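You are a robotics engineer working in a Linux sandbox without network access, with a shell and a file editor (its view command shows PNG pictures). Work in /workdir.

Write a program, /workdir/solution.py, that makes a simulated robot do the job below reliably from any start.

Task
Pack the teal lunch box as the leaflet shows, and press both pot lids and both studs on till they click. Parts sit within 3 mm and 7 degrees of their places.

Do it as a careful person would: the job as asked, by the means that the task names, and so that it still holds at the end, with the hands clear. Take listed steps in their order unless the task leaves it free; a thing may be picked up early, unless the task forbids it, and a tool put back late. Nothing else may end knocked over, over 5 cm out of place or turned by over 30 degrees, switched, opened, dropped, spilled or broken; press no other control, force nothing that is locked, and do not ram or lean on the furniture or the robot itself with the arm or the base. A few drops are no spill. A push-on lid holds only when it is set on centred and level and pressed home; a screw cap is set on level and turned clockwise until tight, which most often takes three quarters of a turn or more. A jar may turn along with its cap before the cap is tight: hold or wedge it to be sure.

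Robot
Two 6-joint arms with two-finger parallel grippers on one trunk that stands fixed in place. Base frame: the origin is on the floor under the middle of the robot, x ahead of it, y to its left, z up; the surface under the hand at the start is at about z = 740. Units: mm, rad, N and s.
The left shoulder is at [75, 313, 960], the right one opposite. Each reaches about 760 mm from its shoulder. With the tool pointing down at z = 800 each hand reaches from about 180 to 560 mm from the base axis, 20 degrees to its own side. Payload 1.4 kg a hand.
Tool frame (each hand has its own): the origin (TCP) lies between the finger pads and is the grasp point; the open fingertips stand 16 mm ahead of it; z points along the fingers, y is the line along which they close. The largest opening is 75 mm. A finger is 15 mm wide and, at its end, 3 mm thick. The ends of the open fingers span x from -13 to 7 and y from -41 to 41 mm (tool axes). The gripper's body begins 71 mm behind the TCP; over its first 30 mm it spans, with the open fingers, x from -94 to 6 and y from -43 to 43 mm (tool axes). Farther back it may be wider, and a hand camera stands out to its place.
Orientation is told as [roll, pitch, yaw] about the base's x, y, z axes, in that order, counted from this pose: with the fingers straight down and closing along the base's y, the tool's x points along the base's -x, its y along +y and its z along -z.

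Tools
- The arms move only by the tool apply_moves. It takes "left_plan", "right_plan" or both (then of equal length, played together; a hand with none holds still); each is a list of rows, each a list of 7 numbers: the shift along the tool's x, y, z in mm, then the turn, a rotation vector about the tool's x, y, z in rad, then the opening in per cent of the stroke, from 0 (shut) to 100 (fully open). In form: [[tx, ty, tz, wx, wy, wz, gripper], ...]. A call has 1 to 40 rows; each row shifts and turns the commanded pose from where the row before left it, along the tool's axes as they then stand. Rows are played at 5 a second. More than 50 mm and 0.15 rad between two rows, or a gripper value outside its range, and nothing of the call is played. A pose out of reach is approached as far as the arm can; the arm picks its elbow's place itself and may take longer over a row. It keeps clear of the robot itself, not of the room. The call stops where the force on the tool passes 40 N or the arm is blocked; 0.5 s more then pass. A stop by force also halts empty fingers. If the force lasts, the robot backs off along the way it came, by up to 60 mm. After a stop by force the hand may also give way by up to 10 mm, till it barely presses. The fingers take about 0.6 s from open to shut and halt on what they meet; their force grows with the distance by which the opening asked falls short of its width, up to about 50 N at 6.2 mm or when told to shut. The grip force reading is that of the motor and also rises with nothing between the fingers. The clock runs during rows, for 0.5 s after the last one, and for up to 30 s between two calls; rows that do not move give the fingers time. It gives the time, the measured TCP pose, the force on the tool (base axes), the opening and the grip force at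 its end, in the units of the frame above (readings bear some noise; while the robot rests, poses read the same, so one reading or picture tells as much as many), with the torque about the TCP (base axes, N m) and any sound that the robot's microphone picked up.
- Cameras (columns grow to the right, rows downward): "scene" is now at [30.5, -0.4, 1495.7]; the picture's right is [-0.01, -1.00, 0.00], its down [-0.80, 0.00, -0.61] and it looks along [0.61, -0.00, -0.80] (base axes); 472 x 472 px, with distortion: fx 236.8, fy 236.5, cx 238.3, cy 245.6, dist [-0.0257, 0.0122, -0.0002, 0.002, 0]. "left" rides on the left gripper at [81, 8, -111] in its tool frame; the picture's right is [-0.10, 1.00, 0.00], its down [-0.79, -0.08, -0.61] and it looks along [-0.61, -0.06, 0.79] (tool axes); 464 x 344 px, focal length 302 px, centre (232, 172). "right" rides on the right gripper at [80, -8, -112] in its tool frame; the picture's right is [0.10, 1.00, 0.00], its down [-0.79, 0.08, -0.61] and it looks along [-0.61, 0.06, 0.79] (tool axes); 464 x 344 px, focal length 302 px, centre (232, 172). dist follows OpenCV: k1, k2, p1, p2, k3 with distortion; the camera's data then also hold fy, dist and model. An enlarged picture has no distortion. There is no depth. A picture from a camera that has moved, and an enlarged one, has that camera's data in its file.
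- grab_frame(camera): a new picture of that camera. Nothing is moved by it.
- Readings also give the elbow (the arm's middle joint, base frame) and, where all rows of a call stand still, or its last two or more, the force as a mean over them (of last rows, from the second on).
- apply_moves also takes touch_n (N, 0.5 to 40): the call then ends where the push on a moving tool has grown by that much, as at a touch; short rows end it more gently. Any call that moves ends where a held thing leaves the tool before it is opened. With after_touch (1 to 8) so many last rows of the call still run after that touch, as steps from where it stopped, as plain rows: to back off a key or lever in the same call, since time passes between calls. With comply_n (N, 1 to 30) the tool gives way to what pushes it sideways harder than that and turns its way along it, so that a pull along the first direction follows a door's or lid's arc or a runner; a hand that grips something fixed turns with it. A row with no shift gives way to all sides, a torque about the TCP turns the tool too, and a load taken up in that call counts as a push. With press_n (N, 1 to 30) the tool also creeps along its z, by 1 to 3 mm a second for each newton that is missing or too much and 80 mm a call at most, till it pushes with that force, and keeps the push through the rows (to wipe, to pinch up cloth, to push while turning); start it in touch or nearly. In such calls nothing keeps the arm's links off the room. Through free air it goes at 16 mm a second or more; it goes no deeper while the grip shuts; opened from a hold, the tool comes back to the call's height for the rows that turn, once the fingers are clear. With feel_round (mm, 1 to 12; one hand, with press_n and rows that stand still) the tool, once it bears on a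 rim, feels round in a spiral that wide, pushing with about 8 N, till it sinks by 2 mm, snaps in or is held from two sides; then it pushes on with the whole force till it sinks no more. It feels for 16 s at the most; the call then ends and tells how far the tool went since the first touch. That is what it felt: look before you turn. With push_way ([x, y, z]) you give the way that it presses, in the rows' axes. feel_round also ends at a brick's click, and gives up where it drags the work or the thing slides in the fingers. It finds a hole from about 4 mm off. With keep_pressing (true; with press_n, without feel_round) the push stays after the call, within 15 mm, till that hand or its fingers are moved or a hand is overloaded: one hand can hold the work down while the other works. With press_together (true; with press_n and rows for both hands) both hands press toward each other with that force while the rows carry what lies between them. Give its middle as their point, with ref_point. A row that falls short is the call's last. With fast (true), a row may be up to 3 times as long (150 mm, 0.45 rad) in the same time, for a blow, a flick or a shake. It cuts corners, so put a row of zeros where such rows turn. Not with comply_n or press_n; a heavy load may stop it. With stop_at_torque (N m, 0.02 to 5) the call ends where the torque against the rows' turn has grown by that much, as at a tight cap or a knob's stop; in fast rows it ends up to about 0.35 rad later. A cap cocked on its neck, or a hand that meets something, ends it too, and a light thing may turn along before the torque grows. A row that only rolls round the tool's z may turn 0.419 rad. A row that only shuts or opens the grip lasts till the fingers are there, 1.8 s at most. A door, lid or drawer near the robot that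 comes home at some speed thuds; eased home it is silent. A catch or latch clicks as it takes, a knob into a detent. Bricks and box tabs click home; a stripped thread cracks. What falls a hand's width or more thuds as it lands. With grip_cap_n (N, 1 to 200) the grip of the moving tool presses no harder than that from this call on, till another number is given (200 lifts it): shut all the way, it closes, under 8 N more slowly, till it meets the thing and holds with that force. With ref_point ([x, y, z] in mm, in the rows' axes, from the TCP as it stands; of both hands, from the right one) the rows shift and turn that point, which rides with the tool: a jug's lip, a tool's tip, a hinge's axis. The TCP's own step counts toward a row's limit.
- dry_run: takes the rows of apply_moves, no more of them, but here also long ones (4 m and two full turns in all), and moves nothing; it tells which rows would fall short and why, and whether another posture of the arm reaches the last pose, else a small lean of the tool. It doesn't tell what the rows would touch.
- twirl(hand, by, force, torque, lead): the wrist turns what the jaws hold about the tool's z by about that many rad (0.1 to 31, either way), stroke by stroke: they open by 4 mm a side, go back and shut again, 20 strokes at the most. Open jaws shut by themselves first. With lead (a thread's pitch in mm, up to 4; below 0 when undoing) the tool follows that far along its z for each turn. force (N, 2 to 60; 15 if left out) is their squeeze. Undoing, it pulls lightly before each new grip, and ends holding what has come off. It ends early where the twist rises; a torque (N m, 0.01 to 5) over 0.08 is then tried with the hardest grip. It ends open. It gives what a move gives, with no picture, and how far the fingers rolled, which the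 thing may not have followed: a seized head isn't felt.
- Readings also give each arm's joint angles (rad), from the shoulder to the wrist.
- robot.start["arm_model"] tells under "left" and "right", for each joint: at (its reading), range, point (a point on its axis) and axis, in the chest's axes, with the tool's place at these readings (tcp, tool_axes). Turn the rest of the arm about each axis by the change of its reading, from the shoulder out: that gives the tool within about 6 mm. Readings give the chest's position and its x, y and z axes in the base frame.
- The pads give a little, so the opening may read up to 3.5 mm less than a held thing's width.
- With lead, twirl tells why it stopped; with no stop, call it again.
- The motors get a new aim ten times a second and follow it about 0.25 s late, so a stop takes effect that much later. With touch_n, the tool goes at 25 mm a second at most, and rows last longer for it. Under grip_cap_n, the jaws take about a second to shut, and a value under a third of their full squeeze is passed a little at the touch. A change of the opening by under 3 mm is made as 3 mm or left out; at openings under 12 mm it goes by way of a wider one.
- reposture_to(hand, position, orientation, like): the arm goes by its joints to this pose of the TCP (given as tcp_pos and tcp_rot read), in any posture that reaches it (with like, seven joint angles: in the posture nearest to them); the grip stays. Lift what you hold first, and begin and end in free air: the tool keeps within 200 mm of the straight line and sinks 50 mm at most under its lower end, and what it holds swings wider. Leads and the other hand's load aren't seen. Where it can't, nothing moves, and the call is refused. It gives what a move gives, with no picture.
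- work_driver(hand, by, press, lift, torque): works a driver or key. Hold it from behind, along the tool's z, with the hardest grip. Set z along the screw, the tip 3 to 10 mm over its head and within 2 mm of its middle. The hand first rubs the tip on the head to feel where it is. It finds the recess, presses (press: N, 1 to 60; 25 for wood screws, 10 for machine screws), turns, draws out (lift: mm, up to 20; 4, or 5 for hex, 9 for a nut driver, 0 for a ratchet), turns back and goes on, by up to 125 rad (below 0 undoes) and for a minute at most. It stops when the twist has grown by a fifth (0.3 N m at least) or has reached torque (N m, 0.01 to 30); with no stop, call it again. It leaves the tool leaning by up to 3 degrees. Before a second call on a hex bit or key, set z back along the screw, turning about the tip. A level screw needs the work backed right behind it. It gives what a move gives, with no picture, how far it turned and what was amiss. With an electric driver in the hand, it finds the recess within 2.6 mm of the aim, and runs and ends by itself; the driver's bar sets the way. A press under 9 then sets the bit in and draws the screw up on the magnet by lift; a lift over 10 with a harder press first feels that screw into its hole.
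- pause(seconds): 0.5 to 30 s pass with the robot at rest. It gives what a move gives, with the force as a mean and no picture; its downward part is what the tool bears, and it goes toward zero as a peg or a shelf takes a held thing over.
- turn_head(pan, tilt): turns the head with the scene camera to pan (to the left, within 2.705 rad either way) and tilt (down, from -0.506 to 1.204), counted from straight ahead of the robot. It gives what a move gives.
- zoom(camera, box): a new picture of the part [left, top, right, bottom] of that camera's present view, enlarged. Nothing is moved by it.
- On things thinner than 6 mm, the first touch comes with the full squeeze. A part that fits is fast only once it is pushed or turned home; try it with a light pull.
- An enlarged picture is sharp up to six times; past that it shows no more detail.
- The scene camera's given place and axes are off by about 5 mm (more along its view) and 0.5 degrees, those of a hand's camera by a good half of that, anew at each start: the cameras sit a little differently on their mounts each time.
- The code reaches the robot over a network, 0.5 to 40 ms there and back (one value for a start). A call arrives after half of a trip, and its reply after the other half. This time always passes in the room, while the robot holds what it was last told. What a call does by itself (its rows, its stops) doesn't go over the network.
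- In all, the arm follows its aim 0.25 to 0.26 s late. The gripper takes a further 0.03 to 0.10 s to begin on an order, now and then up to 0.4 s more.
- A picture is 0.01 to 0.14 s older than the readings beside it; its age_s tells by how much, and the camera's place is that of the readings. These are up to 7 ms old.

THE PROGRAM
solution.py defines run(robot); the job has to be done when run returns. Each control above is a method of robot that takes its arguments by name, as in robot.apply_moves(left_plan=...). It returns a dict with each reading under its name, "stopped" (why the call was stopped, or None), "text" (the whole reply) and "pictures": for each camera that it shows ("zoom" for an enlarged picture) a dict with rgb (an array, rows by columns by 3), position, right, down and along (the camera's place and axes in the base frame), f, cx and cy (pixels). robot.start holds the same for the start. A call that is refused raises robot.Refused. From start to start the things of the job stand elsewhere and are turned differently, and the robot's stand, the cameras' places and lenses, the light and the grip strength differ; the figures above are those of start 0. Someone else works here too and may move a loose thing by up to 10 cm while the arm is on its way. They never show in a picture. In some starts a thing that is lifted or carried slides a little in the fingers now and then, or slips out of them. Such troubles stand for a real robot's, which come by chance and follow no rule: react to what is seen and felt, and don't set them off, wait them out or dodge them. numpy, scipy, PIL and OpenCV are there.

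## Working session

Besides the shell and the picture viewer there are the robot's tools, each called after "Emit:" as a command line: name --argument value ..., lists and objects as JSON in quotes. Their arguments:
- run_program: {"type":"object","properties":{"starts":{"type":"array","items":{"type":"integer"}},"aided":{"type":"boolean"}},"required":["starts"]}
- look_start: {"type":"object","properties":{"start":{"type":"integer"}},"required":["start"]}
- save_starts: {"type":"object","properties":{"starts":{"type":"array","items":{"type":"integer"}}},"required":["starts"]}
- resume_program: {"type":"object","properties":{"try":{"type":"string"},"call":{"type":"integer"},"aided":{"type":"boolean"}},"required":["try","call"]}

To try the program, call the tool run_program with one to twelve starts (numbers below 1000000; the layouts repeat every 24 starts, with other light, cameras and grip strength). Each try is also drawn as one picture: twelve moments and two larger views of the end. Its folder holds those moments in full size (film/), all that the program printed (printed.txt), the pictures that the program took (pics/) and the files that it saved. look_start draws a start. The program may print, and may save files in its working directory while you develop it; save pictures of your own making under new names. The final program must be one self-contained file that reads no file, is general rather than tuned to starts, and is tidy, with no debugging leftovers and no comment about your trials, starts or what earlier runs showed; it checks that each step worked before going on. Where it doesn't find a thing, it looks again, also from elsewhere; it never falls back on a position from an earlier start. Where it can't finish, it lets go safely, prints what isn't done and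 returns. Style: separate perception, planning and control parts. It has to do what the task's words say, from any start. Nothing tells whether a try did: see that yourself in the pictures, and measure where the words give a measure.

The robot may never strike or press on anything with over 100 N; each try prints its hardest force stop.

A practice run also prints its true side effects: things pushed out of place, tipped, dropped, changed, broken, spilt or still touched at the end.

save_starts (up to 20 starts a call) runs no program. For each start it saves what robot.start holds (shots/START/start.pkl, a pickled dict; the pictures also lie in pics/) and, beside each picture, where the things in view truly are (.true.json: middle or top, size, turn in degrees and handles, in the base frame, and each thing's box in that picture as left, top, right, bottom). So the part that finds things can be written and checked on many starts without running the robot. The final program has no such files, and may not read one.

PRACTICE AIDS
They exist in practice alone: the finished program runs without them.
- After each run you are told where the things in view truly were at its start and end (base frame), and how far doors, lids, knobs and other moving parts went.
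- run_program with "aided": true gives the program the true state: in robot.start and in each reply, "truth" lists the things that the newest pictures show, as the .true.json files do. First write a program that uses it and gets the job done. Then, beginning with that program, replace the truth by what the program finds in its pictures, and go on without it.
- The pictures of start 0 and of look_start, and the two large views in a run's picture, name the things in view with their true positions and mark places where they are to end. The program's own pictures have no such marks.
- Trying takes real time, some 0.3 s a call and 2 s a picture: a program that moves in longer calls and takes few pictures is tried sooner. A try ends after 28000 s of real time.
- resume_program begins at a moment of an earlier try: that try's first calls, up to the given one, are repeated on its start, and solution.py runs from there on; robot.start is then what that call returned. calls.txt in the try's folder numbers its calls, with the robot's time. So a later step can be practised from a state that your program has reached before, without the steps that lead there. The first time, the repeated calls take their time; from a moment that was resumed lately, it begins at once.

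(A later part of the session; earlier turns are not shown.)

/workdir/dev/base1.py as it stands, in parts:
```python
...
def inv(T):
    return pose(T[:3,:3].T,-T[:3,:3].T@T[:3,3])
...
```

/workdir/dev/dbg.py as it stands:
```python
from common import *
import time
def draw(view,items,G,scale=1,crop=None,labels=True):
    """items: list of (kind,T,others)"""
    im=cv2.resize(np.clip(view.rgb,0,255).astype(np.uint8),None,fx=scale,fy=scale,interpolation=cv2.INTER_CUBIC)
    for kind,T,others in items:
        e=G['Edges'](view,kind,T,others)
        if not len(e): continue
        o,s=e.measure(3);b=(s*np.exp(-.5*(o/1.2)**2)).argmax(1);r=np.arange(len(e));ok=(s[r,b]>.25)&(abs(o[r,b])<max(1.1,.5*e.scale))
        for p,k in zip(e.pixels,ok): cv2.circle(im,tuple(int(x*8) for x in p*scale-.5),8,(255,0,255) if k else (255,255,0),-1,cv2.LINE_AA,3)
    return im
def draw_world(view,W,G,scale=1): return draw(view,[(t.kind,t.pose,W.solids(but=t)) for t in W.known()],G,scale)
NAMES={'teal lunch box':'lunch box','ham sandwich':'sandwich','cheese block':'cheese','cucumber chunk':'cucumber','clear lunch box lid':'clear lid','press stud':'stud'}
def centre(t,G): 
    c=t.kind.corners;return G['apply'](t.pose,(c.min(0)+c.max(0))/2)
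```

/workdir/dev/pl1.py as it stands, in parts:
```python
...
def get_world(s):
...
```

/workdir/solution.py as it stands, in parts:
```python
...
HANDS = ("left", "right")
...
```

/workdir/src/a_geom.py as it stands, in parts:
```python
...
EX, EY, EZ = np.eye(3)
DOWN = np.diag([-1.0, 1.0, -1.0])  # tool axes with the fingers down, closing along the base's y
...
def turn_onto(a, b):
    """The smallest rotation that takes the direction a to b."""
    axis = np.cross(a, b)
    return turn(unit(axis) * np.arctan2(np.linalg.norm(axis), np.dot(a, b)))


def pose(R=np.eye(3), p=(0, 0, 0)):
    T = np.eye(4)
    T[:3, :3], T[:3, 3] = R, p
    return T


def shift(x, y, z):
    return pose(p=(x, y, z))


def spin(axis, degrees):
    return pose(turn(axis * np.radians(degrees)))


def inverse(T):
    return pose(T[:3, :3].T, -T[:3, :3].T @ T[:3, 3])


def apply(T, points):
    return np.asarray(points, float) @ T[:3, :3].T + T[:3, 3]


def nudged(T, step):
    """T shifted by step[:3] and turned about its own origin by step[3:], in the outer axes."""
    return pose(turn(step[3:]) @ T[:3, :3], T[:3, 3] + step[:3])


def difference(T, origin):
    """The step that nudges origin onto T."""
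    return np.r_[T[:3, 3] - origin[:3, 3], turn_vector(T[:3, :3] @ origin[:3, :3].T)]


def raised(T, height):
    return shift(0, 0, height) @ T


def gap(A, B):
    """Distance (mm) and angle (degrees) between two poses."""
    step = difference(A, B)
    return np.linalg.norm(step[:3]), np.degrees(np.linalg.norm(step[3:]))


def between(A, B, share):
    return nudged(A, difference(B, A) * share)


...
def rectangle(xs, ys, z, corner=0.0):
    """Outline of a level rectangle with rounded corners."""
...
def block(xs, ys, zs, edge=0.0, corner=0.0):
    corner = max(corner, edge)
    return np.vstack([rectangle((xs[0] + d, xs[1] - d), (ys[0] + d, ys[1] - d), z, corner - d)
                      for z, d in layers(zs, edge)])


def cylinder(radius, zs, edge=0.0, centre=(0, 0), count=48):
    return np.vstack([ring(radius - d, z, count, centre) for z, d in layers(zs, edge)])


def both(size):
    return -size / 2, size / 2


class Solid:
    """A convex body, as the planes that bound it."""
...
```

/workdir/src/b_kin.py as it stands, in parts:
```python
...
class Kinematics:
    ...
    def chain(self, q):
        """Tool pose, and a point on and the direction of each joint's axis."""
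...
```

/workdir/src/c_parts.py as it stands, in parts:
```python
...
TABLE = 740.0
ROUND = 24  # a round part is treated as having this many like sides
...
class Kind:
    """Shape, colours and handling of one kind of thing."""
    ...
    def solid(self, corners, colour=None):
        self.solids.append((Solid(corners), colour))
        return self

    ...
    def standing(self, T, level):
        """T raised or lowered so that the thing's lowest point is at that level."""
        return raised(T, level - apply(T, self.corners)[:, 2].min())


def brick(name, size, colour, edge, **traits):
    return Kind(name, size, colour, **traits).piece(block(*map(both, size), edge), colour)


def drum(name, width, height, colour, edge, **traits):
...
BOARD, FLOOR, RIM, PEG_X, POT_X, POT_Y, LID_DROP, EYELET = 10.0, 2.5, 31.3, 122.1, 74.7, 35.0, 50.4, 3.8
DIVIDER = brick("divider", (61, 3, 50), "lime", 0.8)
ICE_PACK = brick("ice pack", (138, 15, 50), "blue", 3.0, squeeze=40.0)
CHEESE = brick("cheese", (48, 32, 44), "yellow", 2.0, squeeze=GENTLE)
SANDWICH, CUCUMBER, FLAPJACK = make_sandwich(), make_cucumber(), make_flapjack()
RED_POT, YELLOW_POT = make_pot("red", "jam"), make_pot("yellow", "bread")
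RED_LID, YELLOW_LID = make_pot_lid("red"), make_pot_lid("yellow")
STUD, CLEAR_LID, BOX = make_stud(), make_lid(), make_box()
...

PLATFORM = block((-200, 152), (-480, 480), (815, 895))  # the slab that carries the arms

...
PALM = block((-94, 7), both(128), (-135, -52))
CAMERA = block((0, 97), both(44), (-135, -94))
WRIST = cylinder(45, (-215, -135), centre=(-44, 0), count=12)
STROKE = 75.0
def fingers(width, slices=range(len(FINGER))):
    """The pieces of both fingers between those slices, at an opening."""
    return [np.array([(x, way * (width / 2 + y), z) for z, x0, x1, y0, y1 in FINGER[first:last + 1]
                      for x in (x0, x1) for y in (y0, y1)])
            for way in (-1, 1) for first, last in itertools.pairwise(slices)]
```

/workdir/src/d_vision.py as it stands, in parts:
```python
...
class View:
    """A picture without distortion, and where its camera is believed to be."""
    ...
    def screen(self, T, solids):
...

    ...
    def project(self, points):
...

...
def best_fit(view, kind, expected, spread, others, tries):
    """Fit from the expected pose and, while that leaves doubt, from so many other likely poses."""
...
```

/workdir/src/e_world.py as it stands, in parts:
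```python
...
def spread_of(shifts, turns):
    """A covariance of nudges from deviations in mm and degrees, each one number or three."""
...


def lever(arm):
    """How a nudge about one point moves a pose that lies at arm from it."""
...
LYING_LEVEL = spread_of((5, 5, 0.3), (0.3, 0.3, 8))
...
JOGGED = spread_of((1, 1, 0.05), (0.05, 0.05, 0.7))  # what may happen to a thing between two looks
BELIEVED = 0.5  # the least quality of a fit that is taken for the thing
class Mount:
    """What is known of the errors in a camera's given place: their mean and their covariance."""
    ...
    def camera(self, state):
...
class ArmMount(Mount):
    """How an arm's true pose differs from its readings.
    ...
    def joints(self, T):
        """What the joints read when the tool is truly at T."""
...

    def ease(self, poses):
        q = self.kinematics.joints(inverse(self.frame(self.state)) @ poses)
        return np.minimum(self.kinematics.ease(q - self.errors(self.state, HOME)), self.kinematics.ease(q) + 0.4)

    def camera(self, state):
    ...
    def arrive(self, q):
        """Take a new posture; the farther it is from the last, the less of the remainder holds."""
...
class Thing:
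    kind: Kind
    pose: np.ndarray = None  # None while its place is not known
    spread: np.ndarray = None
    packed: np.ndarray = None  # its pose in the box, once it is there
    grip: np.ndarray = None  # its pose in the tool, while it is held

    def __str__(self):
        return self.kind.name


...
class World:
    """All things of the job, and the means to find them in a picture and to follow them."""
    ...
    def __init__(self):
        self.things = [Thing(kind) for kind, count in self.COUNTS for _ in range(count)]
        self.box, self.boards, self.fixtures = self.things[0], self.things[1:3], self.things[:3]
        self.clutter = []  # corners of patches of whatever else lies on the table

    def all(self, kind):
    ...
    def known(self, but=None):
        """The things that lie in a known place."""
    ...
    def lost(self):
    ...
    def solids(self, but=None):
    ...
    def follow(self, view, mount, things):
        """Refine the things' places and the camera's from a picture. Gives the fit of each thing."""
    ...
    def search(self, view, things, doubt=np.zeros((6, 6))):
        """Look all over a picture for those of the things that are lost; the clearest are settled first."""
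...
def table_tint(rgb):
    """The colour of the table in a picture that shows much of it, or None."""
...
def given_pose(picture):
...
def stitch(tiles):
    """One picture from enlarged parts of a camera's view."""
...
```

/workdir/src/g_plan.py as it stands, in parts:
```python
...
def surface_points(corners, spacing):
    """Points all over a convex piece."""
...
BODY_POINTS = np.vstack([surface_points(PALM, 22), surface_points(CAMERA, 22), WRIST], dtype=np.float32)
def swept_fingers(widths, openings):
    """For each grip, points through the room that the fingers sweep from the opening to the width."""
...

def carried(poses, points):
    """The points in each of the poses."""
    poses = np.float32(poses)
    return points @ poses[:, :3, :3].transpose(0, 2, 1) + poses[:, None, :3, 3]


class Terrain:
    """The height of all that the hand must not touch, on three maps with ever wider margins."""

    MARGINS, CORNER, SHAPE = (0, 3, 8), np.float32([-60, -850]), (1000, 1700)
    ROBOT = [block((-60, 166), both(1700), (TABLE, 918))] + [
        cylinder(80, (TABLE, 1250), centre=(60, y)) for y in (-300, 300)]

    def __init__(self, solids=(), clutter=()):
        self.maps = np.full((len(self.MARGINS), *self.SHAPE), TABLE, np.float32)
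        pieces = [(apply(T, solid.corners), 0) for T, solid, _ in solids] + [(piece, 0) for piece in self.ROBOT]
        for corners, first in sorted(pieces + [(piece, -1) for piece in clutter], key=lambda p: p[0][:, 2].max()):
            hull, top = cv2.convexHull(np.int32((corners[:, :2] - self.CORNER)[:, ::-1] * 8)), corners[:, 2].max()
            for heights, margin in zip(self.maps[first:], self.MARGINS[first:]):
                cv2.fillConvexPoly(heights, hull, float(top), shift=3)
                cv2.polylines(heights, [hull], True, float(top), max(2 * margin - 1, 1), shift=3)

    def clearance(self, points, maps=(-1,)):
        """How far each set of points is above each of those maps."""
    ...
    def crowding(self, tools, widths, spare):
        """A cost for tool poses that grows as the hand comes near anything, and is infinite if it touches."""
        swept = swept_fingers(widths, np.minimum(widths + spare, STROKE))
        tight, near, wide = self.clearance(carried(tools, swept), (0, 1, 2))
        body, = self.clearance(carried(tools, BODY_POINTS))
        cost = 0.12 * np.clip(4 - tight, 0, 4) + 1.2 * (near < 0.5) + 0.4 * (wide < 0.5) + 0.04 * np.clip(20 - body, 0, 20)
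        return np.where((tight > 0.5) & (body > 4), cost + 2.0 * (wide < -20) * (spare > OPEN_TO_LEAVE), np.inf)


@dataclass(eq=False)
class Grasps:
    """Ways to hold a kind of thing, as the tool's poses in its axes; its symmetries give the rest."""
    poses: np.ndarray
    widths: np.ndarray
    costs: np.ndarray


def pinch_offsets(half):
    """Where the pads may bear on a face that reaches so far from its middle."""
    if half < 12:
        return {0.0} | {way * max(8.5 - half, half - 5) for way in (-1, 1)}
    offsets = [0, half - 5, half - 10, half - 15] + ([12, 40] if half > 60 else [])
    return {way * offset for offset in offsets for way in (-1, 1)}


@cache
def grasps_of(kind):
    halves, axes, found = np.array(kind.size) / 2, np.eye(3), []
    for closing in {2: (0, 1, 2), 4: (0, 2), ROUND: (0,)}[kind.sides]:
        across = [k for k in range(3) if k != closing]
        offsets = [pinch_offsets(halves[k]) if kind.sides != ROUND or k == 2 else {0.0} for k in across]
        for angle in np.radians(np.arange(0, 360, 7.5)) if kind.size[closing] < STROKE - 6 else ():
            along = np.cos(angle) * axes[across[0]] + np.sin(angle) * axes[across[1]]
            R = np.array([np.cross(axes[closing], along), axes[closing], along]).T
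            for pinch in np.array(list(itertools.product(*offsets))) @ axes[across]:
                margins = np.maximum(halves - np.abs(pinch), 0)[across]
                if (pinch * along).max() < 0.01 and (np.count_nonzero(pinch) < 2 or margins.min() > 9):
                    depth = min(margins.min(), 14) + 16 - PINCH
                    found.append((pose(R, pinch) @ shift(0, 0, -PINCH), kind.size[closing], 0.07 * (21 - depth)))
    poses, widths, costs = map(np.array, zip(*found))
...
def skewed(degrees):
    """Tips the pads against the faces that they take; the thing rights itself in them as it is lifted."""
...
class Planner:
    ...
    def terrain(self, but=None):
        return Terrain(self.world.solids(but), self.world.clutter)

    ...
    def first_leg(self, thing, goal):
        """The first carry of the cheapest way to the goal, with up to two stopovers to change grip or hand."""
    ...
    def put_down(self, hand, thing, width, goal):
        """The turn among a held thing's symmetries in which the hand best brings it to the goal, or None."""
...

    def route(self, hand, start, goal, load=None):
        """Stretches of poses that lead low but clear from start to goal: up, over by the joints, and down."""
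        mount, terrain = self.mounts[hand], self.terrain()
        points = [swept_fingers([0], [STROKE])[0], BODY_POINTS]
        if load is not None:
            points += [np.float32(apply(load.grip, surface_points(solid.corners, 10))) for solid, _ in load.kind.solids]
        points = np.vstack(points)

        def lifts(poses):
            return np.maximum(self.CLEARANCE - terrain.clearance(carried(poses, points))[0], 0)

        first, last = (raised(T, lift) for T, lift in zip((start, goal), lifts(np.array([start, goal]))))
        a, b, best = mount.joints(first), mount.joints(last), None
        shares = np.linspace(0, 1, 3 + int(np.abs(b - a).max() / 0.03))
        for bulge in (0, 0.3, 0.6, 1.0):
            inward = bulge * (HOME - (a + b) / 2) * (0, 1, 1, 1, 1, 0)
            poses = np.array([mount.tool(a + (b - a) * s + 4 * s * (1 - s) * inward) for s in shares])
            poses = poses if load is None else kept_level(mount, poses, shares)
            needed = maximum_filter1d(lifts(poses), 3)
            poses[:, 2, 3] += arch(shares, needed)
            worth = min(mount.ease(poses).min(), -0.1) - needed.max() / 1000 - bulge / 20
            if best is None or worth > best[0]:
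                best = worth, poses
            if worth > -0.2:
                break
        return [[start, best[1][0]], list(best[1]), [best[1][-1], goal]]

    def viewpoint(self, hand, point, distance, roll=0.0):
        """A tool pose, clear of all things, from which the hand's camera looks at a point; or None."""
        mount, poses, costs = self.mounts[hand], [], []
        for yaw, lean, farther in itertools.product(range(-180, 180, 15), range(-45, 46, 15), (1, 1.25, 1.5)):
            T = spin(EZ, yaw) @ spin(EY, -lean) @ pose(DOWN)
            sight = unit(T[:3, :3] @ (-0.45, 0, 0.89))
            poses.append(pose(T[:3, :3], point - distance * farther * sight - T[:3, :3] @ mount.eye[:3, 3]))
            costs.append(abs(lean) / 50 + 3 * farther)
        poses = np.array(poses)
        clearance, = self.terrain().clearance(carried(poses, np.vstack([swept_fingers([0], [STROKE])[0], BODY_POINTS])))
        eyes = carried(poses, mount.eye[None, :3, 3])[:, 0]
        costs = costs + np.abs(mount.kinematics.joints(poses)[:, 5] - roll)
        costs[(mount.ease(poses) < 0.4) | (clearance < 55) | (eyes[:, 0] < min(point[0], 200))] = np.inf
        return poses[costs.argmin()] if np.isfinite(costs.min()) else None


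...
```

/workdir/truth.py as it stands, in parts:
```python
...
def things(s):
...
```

```bash
cd /workdir && export OMP_NUM_THREADS=1 OPENBLAS_NUM_THREADS=1 && sed -i 's/^OPEN_TO_TAKE, OPEN_TO_LEAVE = 14.0, 4.0.*/OPEN_TO_TAKE, OPEN_TO_LEAVE = 8.0, 1.0  # the least room for the fingers beyond the thing'"'"'s width/' src/g_plan.py && cd dev && sed -i 's/    print(.==.,s,round/    o=[x for x in o if "NONE" in x or ">" in x or "LOST" in x or "s1" in x or os.environ.get("ALL")]\n&/' pl1.py && (python3 pl1.py 0 2 4 6 8 10 > ../tmp/o1.txt 2>&1 &  python3 pl1.py 1 3 5 7 9 11 > ../tmp/o2.txt 2>&1; wait); cat ../tmp/o1.txt ../tmp/o2.txt; python3 -c "
from pl1 import *
for s,k in ((2,RED_LID),(4,RED_LID),(8,RED_LID),(8,YELLOW_LID),(9,RED_LID),(2,STUD),(5,ICE_PACK),(2,ICE_PACK),(9,ICE_PACK)):
    W=get_world(s)
    for t in W.all(k): print(s,t,t.pose[:3,3],t.pose[:3,0],t.pose[:3,2],'box',W.box.pose[:2,3],'lid',W.all(CLEAR_LID)[0].pose[:2,3])
"
```

```text
== 0 1 s: ice pack l5.3 w15 L37s12
== 2 1 s: ice pack l12.8 w15 L37s18> l3.0 w15 L0; red pot l NONE; stud NONE
== 4 2 s: ice pack l6.8 w15 L45s18; cheese l7.9 w44 L30> r3.4 w48 L37; red pot l NONE; y pot lid r7.7 w58 L0> l3.3 w58 L15; stud r4.7 w20 L0> l0.9 w20 L0
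== 6 1 s: ice pack l7.0 w15 L37s18; cheese l4.0 w48 L0s12
== 8 1 s: sandwich l5.7 w52 L37> l1.9 w52 L0; red pot l NONE; y pot lid NONE
== 10 0 s: 
== 1 1 s: 
== 3 0 s: 
== 5 1 s: ice pack NONE; cucumber l5.6 w35 L34> l0.5 w35 L22; stud r4.6 w20 L0> l0.9 w20 L0
== 7 1 s: ice pack l6.3 w15 L37s18; stud r9.7 w20 L45s12> l0.9 w20 L0
== 9 1 s: ice pack l14.7 w50 L38> r4.6 w15 L38s6; LOST yellow pot; red pot l NONE
== 11 1 s: ice pack l5.7 w15 L22s18; stud r4.6 w20 L0> l0.9 w20 L0
2 red pot lid [422.04 -29.64 755.95] [ 1.   -0.01 -0.  ] [ 0. -0.  1.] box [474.43 167.11] lid [ 530.32 -150.43]
4 red pot lid [452.45 -87.62 755.98] [ 1.   -0.05  0.  ] [-0. -0.  1.] box [493.84 107.43] lid [ 565.6  -202.92]
8 red pot lid [ 408.64 -139.8   755.99] [ 1.   -0.02  0.  ] [-0.  0.  1.] box [471.9  61.5] lid [ 522.17 -255.64]
8 yellow pot lid [ 408.17 -219.64  756.  ] [1.   0.01 0.  ] [-0.  0.  1.] box [471.9  61.5] lid [ 522.17 -255.64]
9 red pot lid [ 454.64 -234.32  755.99] [ 1.   -0.01  0.  ] [-0.  0.  1.] box [519.88 -34.04] lid [ 569.4  -349.56]
2 stud [ 221.75 -127.84  750.  ] [ 1.   -0.03  0.  ] [-0. -0.  1.] box [474.43 167.11] lid [ 530.32 -150.43]
2 stud [676.15  23.39 749.99] [ 1.   -0.03  0.  ] [-0.  0.  1.] box [474.43 167.11] lid [ 530.32 -150.43]
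5 ice pack [688.86 460.12 749.73] [-0.49  0.87 -0.01] [0.87 0.49 0.08] box [503.33  12.53] lid [ 560.69 -307.36]
2 ice pack [641.16 560.26 764.99] [-0.13  0.99 -0.  ] [-0.  0.  1.] box [474.43 167.11] lid [ 530.32 -150.43]
9 ice pack [432.78 473.77 747.54] [-0.97  0.26 -0.  ] [0.26 0.97 0.  ] box [519.88 -34.04] lid [ 569.4  -349.56]
```

```bash
cd /workdir
python3 - <<'E'
s=open('src/c_parts.py').read()
s=s.replace("CAMERA = block((0, 97), both(44), (-135, -94))","CAMERA = np.vstack([rectangle((0, x), both(44), z) for x, z in ((84, -94), (104, -120), (104, -135))])")
s=s.replace('''        return raised(T, level - apply(T, self.corners)[:, 2].min())
''','''        return raised(T, level - apply(T, self.corners)[:, 2].min())

    def likest(self, goal, T):
        """Of all poses in which the thing looks as it does at the goal, the nearest to T."""
        goal = max(goal @ self.symmetries, key=lambda other: np.sum(other[:3, :3] * T[:3, :3]))
        return pose(turn_onto(T[:3, 2], goal[:3, 2]) @ T[:3, :3], goal[:3, 3]) if self.sides == ROUND else goal
''')
s=s.replace('''PLATFORM = block(''','''
@dataclass(eq=False)
class Seat:
    """The place of one part, on the box or on another part."""
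    kind: Kind
    base: Kind
    pose: np.ndarray
    entry: float = 0.0  # of a close fit: how far above its place the part is first guided
    clicks: bool = False

    def __str__(self):
        return self.kind.name


def seat_in_box(kind, x, y, entry=0.0, yaw=0.0, level=FLOOR, clicks=False):
    return Seat(kind, BOX, kind.standing(shift(x, y, 0) @ spin(EZ, yaw), level), entry, clicks)


LEAFLET = [
    *(seat_in_box(DIVIDER, x, y, entry=29) for x, y in ((-74.6, 0), (9.6, 24), (9.6, -24))),
    seat_in_box(ICE_PACK, -32.4, 0, entry=29, yaw=90),
    *(seat_in_box(SANDWICH, -74.6, y) for y in (35.8, -35.8)),
    *(seat_in_box(kind, 9.6, y) for kind, y in ((CHEESE, -47.8), (CUCUMBER, 0), (FLAPJACK, 47.8))),
    *(seat_in_box(kind, POT_X, y, entry=10.5) for kind, y in ((RED_POT, -POT_Y), (YELLOW_POT, POT_Y))),
    *(Seat(lid, pot, shift(0, 0, 17.5), 9.5, True) for lid, pot in ((RED_LID, RED_POT), (YELLOW_LID, YELLOW_POT))),
    seat_in_box(CLEAR_LID, 0, 0, entry=22, level=RIM),
    *(seat_in_box(STUD, x, 0, entry=15, level=RIM + EYELET, clicks=True) for x in (-PEG_X, PEG_X)),
]

PLATFORM = block(''')
s+='''
def make_fingertips():
    kind = Kind("fingertips", (60, STROKE, 40), "black")
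    for piece in fingers(STROKE, range(8)):
        kind.piece(piece, "black")
    return kind


FINGERTIPS = make_fingertips()
'''
open('src/c_parts.py','w').write(s)

s=open('src/e_world.py').read()
s=s.replace('''    def ease(self, poses):
        q =''','''    def reading(self, T):
        """The pose that the robot reports when the tool is truly at T."""
        return self.kinematics.chain(self.joints(T))[0]

    def ease(self, poses):
        q =''')
s=s.replace("        self.clutter = []  # corners of patches of whatever else lies on the table\n","")
open('src/e_world.py','w').write(s)

s=open('src/g_plan.py').read()
s=s.replace('''    ROBOT = [block((-60, 166), both(1700), (TABLE, 918))] + [
        cylinder(80, (TABLE, 1250), centre=(60, y)) for y in (-300, 300)]

    def __init__(self, solids=(), clutter=()):''','''    FIXED = [block((-60, 166), both(1700), (TABLE, 918)), block((775, 900), both(1700), (TABLE, 1100))] + [
        cylinder(80, (TABLE, 1250), centre=(60, y)) for y in (-300, 300)]  # the robot, and the leaflet at the wall

    def __init__(self, solids=()):''')
s=s.replace('''        pieces = [(apply(T, solid.corners), 0) for T, solid, _ in solids] + [(piece, 0) for piece in self.ROBOT]
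        for corners, first in sorted(pieces + [(piece, -1) for piece in clutter], key=lambda p: p[0][:, 2].max()):''','''        pieces = [apply(T, solid.corners) for T, solid, _ in solids] + self.FIXED
        for corners in sorted(pieces, key=lambda piece: piece[:, 2].max()):''')
s=s.replace("zip(self.maps[first:], self.MARGINS[first:])","zip(self.maps, self.MARGINS)")
s=s.replace("Terrain(self.world.solids(but), self.world.clutter)","Terrain(self.world.solids(but))")
s=s.replace("(tight > 0.5) & (body > 4)","(tight > -0.3) & (body > 4)")
s=s.replace("cost = 0.12 * np.clip(4 - tight, 0, 4) + 1.2 * (near < 0.5) + 0.4 * (wide < 0.5)","cost = 0.12 * np.clip(4 - tight, 0, 5) + 1.2 * (near < -0.3) + 0.4 * (wide < -0.3)")
a=s.index('    def route(');b=s.index('        a, b, best =')
s=s[:a]+'''    def opening(self, tool, width, thing):
        """The widest useful opening of the fingers about a thing that keeps them off its neighbours."""
        openings = np.minimum(width + np.array([22, 18, 14, 11, 8, 6, 4]), STROKE)
        swept = carried(np.tile(tool, (len(openings), 1, 1)), swept_fingers(np.full(len(openings), width), openings))
        tight, near = self.terrain(but=thing).clearance(swept, (0, 1))
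        free = np.flatnonzero(near > min(tight[-1], 1.0) - 1.0)
        return openings[free[0] if len(free) else -1]

    def route(self, hand, start, goal, load=None):
        """Stretches of poses that lead low but clear from start to above the goal: up, over by the joints, down."""
        mount, terrain = self.mounts[hand], self.terrain()
        points = [HAND_POINTS]
        if load is not None:
            points += [np.float32(apply(load.grip, surface_points(solid.corners, 10))) for solid, _ in load.kind.solids]
        points = np.vstack(points)

        def lifts(poses):
            return np.maximum(self.CLEARANCE - terrain.clearance(carried(poses, points))[0], 0)

        first, last = (raised(T, lift) for T, lift in zip((start, goal), lifts(np.array([start, goal]))))
'''+s[b:]
s=s.replace("maximum_filter1d(lifts(poses), 3)","maximum_filter1d(lifts(poses), 5)")
s=s.replace("return [[start, best[1][0]], list(best[1]), [best[1][-1], goal]]","return [[best[1][0]], list(best[1]), [last]]")
s=s.replace("self.terrain().clearance(carried(poses, np.vstack([swept_fingers([0], [STROKE])[0], BODY_POINTS])))","self.terrain().clearance(carried(poses, HAND_POINTS))")
s=s.replace('''def carried(poses''','''HAND_POINTS = np.vstack([swept_fingers([0], [STROKE])[0], BODY_POINTS])


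def carried(poses''')
open('src/g_plan.py','w').write(s)
E
cat > src/f_eyes.py <<'E'


# ----------------------------------------------------------------------------------------------
# Perception: taking pictures and learning from them
# ----------------------------------------------------------------------------------------------

PINCH = 9.0  # how far ahead of the TCP the pads bear
HELD = spread_of((1.5, 0.6, 1.5), (2, 4, 2))  # about the pads, in the tool's axes
SLID = spread_of((6, 1, 7), (4, 14, 4))


class Eyes:
    SURVEY_FOCAL = 890.0

    def __init__(self, robot, world):
        self.robot, self.world = robot, world
        self.head = Mount(spread_of((0.01, 0.01, 8), (0.6, 0.6, 0.001)))  # its other errors merely shift the frame
        self.tints = {camera: [] for camera in ("scene", *HANDS)}

    def view(self, camera, picture, mount):
        """A picture with its colours balanced and its camera placed."""
        rgb, tints = picture["rgb"], self.tints[camera]
        tint = table_tint(rgb[:, rgb.shape[1] // 4:-rgb.shape[1] // 4] if camera == "scene" else rgb)
        tints += [] if tint is None else [tint]
        gain = TABLE_TINT / np.median(tints, axis=0) if tints else 1.0
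        view = View(np.float32(rgb * gain), picture["f"], np.array([picture["cx"], picture["cy"]]),
                    mount.camera(mount.state))
        view.screen(np.eye(4), [Solid(PLATFORM)])
        return view

    def panorama(self):
        """The whole table in one sharp picture of the scene camera."""
        whole = self.robot.grab_frame(camera="scene")["pictures"]["scene"]
        view = View(whole["rgb"], whole["f"], np.array([whole["cx"], whole["cy"]]), given_pose(whole))
        pixels, _ = view.project(block((140, 780), (-620, 720), (TABLE, TABLE + 50)))
        side = len(view.rgb)
        low, high, size = pixels.min(axis=0).clip(0), pixels.max(axis=0).clip(0, side), side * view.focal / self.SURVEY_FOCAL
        starts = [np.linspace(a, b - size, int(np.ceil((b - a - 8) / (size - 8)))) for a, b in zip(low, high)]
        boxes = [[int(u), int(v), int(u) + int(size), int(v) + int(size)] for v in starts[1] for u in starts[0]]
        picture = stitch([self.robot.zoom(camera="scene", box=box)["pictures"]["zoom"] for box in boxes])
        self.head.given = given_pose(picture)
        return self.view("scene", picture, self.head)

    def survey(self):
        """Check all places from above, and search for what is lost. The arms must be out of the way."""
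        world, view = self.world, self.panorama()
        if not world.known():
            world.search(view, world.fixtures, spread_of((0, 0, 8), 0.6))
            for thing in world.known():
                level = pose(turn_onto(thing.pose[:3, 2], EZ) @ thing.pose[:3, :3], thing.pose[:3, 3])
                thing.pose, thing.spread = thing.kind.standing(level, TABLE), LYING_LEVEL
        loose = [thing for thing in world.known() if thing.packed is None]
        for thing in loose:
            thing.spread = thing.spread + 2 * JOGGED
        self.recheck(view, world.follow(view, self.head, loose))
        world.search(view, world.things)
        return view

    def look(self, arm, gauge=False):
        """Learn from a hand's picture. Gives the things that it bears out."""
        world, mount = self.world, arm.mount
        picture = self.robot.grab_frame(camera=arm.hand)["pictures"][arm.hand]
        mount.arrive(mount.kinematics.joints(given_pose(picture) @ inverse(arm.given_eye)))
        view = self.view(arm.hand, picture, mount)
        if gauge:
            self.gauge(view, mount)
        tool, seen = view.pose @ inverse(mount.eye), set()
        view.screen(tool, [Solid(piece) for piece in (PALM, *fingers(arm.gape, (0, 2, 4, 6, 8, 10)))])
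        if arm.load is not None:
            seen |= {arm.load} if self.follow_load(view, tool, arm.load) else set()
            view.screen(tool @ arm.load.grip, [solid for solid, _ in arm.load.kind.solids])
        fits = world.follow(view, mount, self.in_sight(view))
        seen |= {thing for thing, fit in fits.items() if fit.quality > BELIEVED}
        self.last = view
        return seen

    def in_sight(self, view):
        """The known things that are near and in a picture, the best landmarks first."""
        def nearness(thing):
            pixels, depth = view.project(apply(thing.pose, thing.kind.corners))
            inside = (depth.min() > 20 and (pixels.max(axis=0) > 20).all()
                      and (pixels.min(axis=0) < np.array(view.rgb.shape[1::-1]) - 20).all())
            return np.linalg.norm(thing.pose[:3, 3] - view.eye) - thing.kind.radius if inside else np.inf

        near = sorted((thing for thing in self.world.known() if nearness(thing) < 300), key=nearness)[:9]
        return sorted(near, key=lambda thing: thing is not self.world.box)

    def gauge(self, view, mount):
        """Refine the camera's place on the tool from the outline of the open fingers."""
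        alone = View(view.rgb, view.focal, view.centre, mount.eye)
        alone.screen(np.eye(4), [Solid(piece) for piece in (PALM, *fingers(STROKE, (7, 8, 10)))])
        fit = best_fit(alone, FINGERTIPS, np.eye(4), mount.eye_spread, [], 6)
        if fit.quality > 0.4:
            mount.eye = inverse(fit.pose) @ mount.eye
            mount.eye_spread = np.linalg.inv(np.linalg.inv(mount.eye_spread) + 0.1 * fit.information)
            view.pose = mount.camera(mount.state)

    def follow_load(self, view, tool, thing):
        """Refine how a thing sits in the fingers. Tells whether it is seen there."""
        expected = tool @ thing.taken
        A = lever(expected[:3, 3] - apply(tool, PINCH * EZ)) @ block_diag(tool[:3, :3], tool[:3, :3])
        fit = best_fit(view, thing.kind, expected, A @ HELD @ A.T, self.world.solids(), 3)
        if fit.quality < 0.7:
            slid = best_fit(view, thing.kind, expected, A @ SLID @ A.T, self.world.solids(), 16)
            if slid.quality > max(fit.quality + 0.12, BELIEVED):
                fit, thing.taken = slid, inverse(tool) @ slid.pose
        if fit.quality > 0.4:
            thing.grip = inverse(tool) @ fit.pose
        return fit.quality > 0.4

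    def recheck(self, view, fits):
        """Give up the places of the things that a picture should show clearly but does not."""
        for thing, fit in fits.items():
            if fit.count > 25 and fit.quality < 0.3:
                thing.pose = None
E
cat > src/h_arm.py <<'E'


# ----------------------------------------------------------------------------------------------
# Control: one arm
# ----------------------------------------------------------------------------------------------

class Trouble(Exception):
    """A step went otherwise than planned."""


class Arm:
    """Moves the tool to true poses. Each call starts from the readings, so what the joints lag by is made up."""

    def __init__(self, robot, hand):
        self.robot, self.hand, self.load, self.opening = robot, hand, None, STROKE
        self.note(robot.start)
        self.given_eye = inverse(self.reading) @ given_pose(robot.start["pictures"][hand])
        self.mount = ArmMount(hand, self.given_eye)
        side = 1 if hand == "left" else -1
        self.park = shift(190, 520 * side, 1020) @ spin(EZ, 35 * side) @ pose(DOWN)

    def note(self, reply):
        R = Rotation.from_euler("xyz", reply[self.hand + "_tcp_rot"]).as_matrix()
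        self.reading, self.width = pose(R @ DOWN, reply[self.hand + "_tcp_pos"]), reply[self.hand + "_gripper_width"]

    @property
    def pose(self):
        return self.mount.tool(self.mount.kinematics.joints(self.reading))

    @property
    def gape(self):
        """How far the fingers are apart; the pads give a little on what they hold."""
        return self.width + (self.load is not None)

    def play(self, steps, **options):
        """Run steps of the tool at the present opening. Gives the last reply."""
        rows = [[*map(float, step), float(100 * self.opening / STROKE)] for step in steps]
        for first in range(0, len(rows), 40):
            try:
                reply = self.robot.apply_moves(**{self.hand + "_plan": rows[first:first + 40]}, **options)
            except self.robot.Refused as refusal:
                raise Trouble(f"a move was refused: {refusal}") from refusal
            self.note(reply)
            if reply["stopped"] and not options:
                raise Trouble(f"the {self.hand} arm was stopped: {reply['stopped']}")
        return reply

    def move(self, *stretches, stride=45.0, rest=0):
        """Pass through stretches of poses, each in even rows of at most stride mm."""
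        path = [self.reading]
        for stretch in stretches:
            poses = path[-1:] + [self.mount.reading(T) for T in stretch]
            lengths = [max(gap(A, B)[0] / stride, gap(A, B)[1] / 7.5) + 1e-6 for A, B in itertools.pairwise(poses)]
            run = np.r_[0, np.cumsum(lengths)]
            if run[-1] > 0.05 or stretch is stretches[-1]:
                marks = np.linspace(0, run[-1], 1 + int(np.ceil(run[-1])))[1:]
                for index in np.interp(marks, run, np.arange(len(poses))):
                    before = min(int(index), len(poses) - 2)
                    path.append(between(poses[before], poses[before + 1], index - before))
        steps = [difference(inverse(A) @ B, np.eye(4)) for A, B in itertools.pairwise(path)]
        return self.play(steps + [np.zeros(6)] * rest)

    def miss(self, T):
        """How far the lower end of the load, or else the pads, are from where T has them; height counts half."""
        points = np.array([(x, y * self.gape, PINCH) for x in (-10, 10) for y in (-0.5, 0.5)])
        if self.load is not None:
            points = apply(self.load.grip, self.load.kind.corners)
            heights = apply(T, points)[:, 2]
            points = points[heights < heights.min() + 4]
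        return np.linalg.norm((apply(self.pose, points) - apply(T, points)) * (1, 1, 0.5), axis=1).max()

    def settle(self, T, tolerance, stride=25.0):
        """Go straight to a pose, and correct until the readings are within the tolerance."""
        for _ in range(6):
            if self.miss(T) < tolerance:
                break
            self.move([T], stride=stride)

    def open(self, opening):
        self.opening = min(opening, STROKE)
        self.play([np.zeros(6)])

    def shut(self, squeeze):
        self.opening = 0.0
        self.play([np.zeros(6)], grip_cap_n=squeeze)
        self.play([np.zeros(6)])

    def press(self, force, **options):
        """Bear straight down with a force. Tells whether something clicked."""
        way = [float(x) for x in -self.pose[2, :3]]
        reply = self.play([np.zeros(6)] * 3, press_n=force, push_way=way, **options)
        return "click" in reply["text"].lower()
E
cat > src/i_job.py <<'E'


# ----------------------------------------------------------------------------------------------
# Control: the job, step by step
# ----------------------------------------------------------------------------------------------

class Job:
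    ATTEMPTS = 9  # carries for one seat

    def __init__(self, robot):
        self.robot, self.world = robot, World()
        self.arms = {hand: Arm(robot, hand) for hand in HANDS}
        self.eyes = Eyes(robot, self.world)
        self.planner = Planner(self.world, {hand: arm.mount for hand, arm in self.arms.items()})
        self.done = {}  # seat: the thing that is in it

    def prepare(self):
        self.robot.turn_head(pan=0.0, tilt=1.0)
        self.survey()
        for hand in reversed(HANDS):
            self.calibrate(self.use(hand))

    def do(self):
        for seat in LEAFLET:
            if seat not in self.done:
                self.fill(seat)
        self.clear()

    # Getting about

    def travel(self, arm, goal):
        """Bring the hand above a pose, clear of all things."""
        if arm.load is None:
            arm.opening = STROKE
        arm.move(*self.planner.route(arm.hand, arm.pose, goal, arm.load), rest=1)

    def clear(self, but=None):
        for arm in self.arms.values():
            if arm is not but and gap(arm.pose, arm.park)[0] > 60:
                self.travel(arm, arm.park)

    def use(self, hand):
        self.clear(but=self.arms[hand])
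        return self.arms[hand]

    def survey(self):
        self.clear()
        self.eyes.survey()

    def calibrate(self, arm):
        """Learn an arm's errors from views of the box."""
        for roll in (0.0, 1.2, -1.2):
            viewpoint = self.planner.viewpoint(arm.hand, self.world.box.pose[:3, 3], 250, roll)
            if viewpoint is not None:
                self.travel(arm, viewpoint)
                self.eyes.look(arm, gauge=True)

    # Filling a seat

    def goal(self, seat):
        return self.world.all(seat.base)[0].pose @ seat.pose

    def fill(self, seat):
        for _ in range(self.ATTEMPTS):
            try:
                if self.carry(seat):
                    return
            except Trouble as trouble:
                print(f"{seat}: {trouble}")
                self.recover()
        raise Trouble(f"the {seat} could not be put in its place")

    def carry(self, seat):
        """Bring a part one leg nearer to a seat. Tells whether it is in it."""
        free = [thing for thing in self.world.all(seat.kind) if thing not in self.done.values()]
        if all(thing.pose is None for thing in free) or self.world.box.pose is None:
            self.survey()
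        legs = [(self.planner.first_leg(thing, self.goal(seat)), thing) for thing in free if thing.pose is not None]
        legs = [(leg, thing) for leg, thing in legs if leg is not None]
        if not legs:
            raise Trouble("no way to take it")
        leg, thing = min(legs, key=lambda item: item[0].cost)
        arm = self.use(leg.hand)
        if not self.take(arm, thing, leg):
            return False
        if leg.stopover is not None:
            self.set_down(arm, leg.stopover, leg.width)
            return False
        self.put_in(arm, seat, leg.width)
        if self.sits(thing, seat):
            self.done[seat] = thing
        return seat in self.done

    def sits(self, thing, seat):
        if thing.pose is None:
            return False
        distance, angle = gap(thing.pose, thing.kind.likest(self.goal(seat), thing.pose))
        return distance < 2.5 and angle < 5.5

    def take(self, arm, thing, leg):
        """Pick a thing up; but not if, from near by, it lies otherwise than was planned for."""
        planned = thing.pose
        self.travel(arm, planned @ leg.grasp @ skewed(leg.skew))
        if thing not in self.eyes.look(arm):
            thing.pose = None
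            self.world.search(self.eyes.last, [thing])
            return False
        distance, angle = gap(thing.pose, planned)
        if distance > 10 or angle > 10:
            return False
        target = thing.pose @ leg.grasp @ skewed(leg.skew)
        arm.opening = self.planner.opening(target, leg.width, thing)
        arm.settle(raised(target, arm.pose[2, 3] - target[2, 3] - 8), 2.0)
        arm.move([target], stride=15)
        arm.settle(target, 1.2)
        held = thing.pose @ leg.grasp
        slip = difference(inverse(held) @ arm.pose @ skewed(-leg.skew), np.eye(4)) * (1, 0, 1, 0, 1, 0)
        arm.shut(thing.kind.squeeze)
        if not leg.width - 5.5 < arm.width < leg.width + 3:
            raise Trouble("the fingers did not close on it")
        thing.grip = thing.taken = inverse(leg.grasp @ nudged(np.eye(4), slip))
        thing.packed, arm.load = None, thing
        lifted = self.planner.route(arm.hand, arm.pose, arm.pose, thing)[0][0]
        arm.move([raised(arm.pose, 10)], [lifted], stride=20)
        if thing not in self.eyes.look(arm):
            raise Trouble("it is not seen in the fingers")
        return True

    def bring(self, arm, goal, width):
        """Carry the load above a goal. Gives the goal in the turn that suits the hand."""
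        thing = arm.load
        symmetry = self.planner.put_down(arm.hand, thing, width, goal)
        if symmetry is None:
            raise Trouble("it cannot be set down as it is held")
        self.travel(arm, goal @ symmetry @ inverse(thing.grip))
        if thing not in self.eyes.look(arm):
            raise Trouble("it is no longer seen in the fingers")
        return goal @ symmetry

    def set_down(self, arm, goal, width):
        target = self.bring(arm, goal, width) @ inverse(arm.load.grip)
        arm.settle(raised(target, 8), 2.0)
        arm.move([raised(target, 0.5)], stride=6)
        self.let_go(arm, width)

    def put_in(self, arm, seat, width):
        thing, turned = arm.load, self.bring(arm, self.goal(seat), width)

        def target(height):
            return raised(thing.kind.likest(self.goal(seat), turned) @ inverse(thing.grip), height)

        def height():
            return (arm.pose - target(0))[2, 3]

        arm.settle(target(height() - 6), 2.0)
        above, tolerance = (seat.entry + 4, 0.8) if seat.entry else (8, 1.0)
        for _ in range(3):
            arm.settle(target(above), tolerance, stride=15)
            self.eyes.look(arm)
            if arm.miss(target(above)) < tolerance + 0.3:
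                break
        if not seat.entry:
            arm.move([target(0.8)], stride=6)
        elif seat.clicks:
            arm.press(25, feel_round=4)
        else:
            arm.press(6)
            if height() > seat.entry / 2:
                arm.press(8, feel_round=4)
        self.let_go(arm, width, seat)

    def let_go(self, arm, width, seat=None):
        """Open the fingers, rise, and see how the thing lies."""
        thing = arm.load
        thing.pose, thing.spread = arm.pose @ thing.grip, spread_of(2, 3)
        arm.open(self.planner.opening(arm.pose, width, thing))
        thing.grip = arm.load = None
        lifted = self.planner.route(arm.hand, arm.pose, arm.pose)[0][0]
        arm.move([lifted], stride=15)
        arm.open(STROKE)
        if thing not in self.eyes.look(arm):
            thing.pose = None
            self.world.search(self.eyes.last, [thing])
        if seat is not None and thing.pose is not None:
            thing.packed = inverse(self.world.box.pose) @ thing.pose

    def recover(self):
        """Get both hands empty and clear of all things."""
        for arm in self.arms.values():
            if arm.load is not None:
                arm.load.pose = arm.load.grip = None
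                arm.load = None
                arm.open(arm.width + 14)
            arm.move([self.planner.route(arm.hand, arm.pose, arm.pose)[0][0]], stride=15)


def run(robot):
    job = Job(robot)
    try:
        job.prepare()
        job.do()
    except Trouble as trouble:
        print(f"Not done: {trouble}")
E
sed -i '/^PINCH = 9.0/d' src/g_plan.py
sed -i 's/^    grip: np.ndarray = None  # its pose in the tool, while it is held/&\n    taken: np.ndarray = None  # the same, as it was first known/' src/e_world.py
head -12 runs/010_start0/calls.txt; grep -c "" src/*.py; cat runs/008_start0/calls.txt | sed -n 1,14p | cut -c1-150
```

```text
1 1.7 s apply_moves
2 5.3 s apply_moves
3 7.8 s apply_moves
4 8.9 s apply_moves
5 8.9 s grab_frame
6 8.9 s zoom
7 9.8 s apply_moves
8 11.6 s apply_moves
9 12.7 s apply_moves
10 12.7 s grab_frame
11 12.7 s zoom
12 13.7 s apply_moves
src/_head.py:12
src/a_geom.py:134
src/b_kin.py:65
src/c_parts.py:229
src/d_vision.py:289
src/e_world.py:303
src/f_eyes.py:115
src/g_plan.py:307
src/h_arm.py:92
src/i_job.py:203
1 2.7 s apply_moves
2 2.8 s grab_frame
3 2.8 s zoom
4 2.8 s zoom
5 2.8 s zoom
6 2.8 s zoom
7 2.8 s zoom
8 2.9 s zoom
9 2.9 s zoom
10 2.9 s zoom
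11 2.9 s zoom
12 5.0 s apply_moves
13 8.0 s apply_moves
14 8.0 s grab_frame
```

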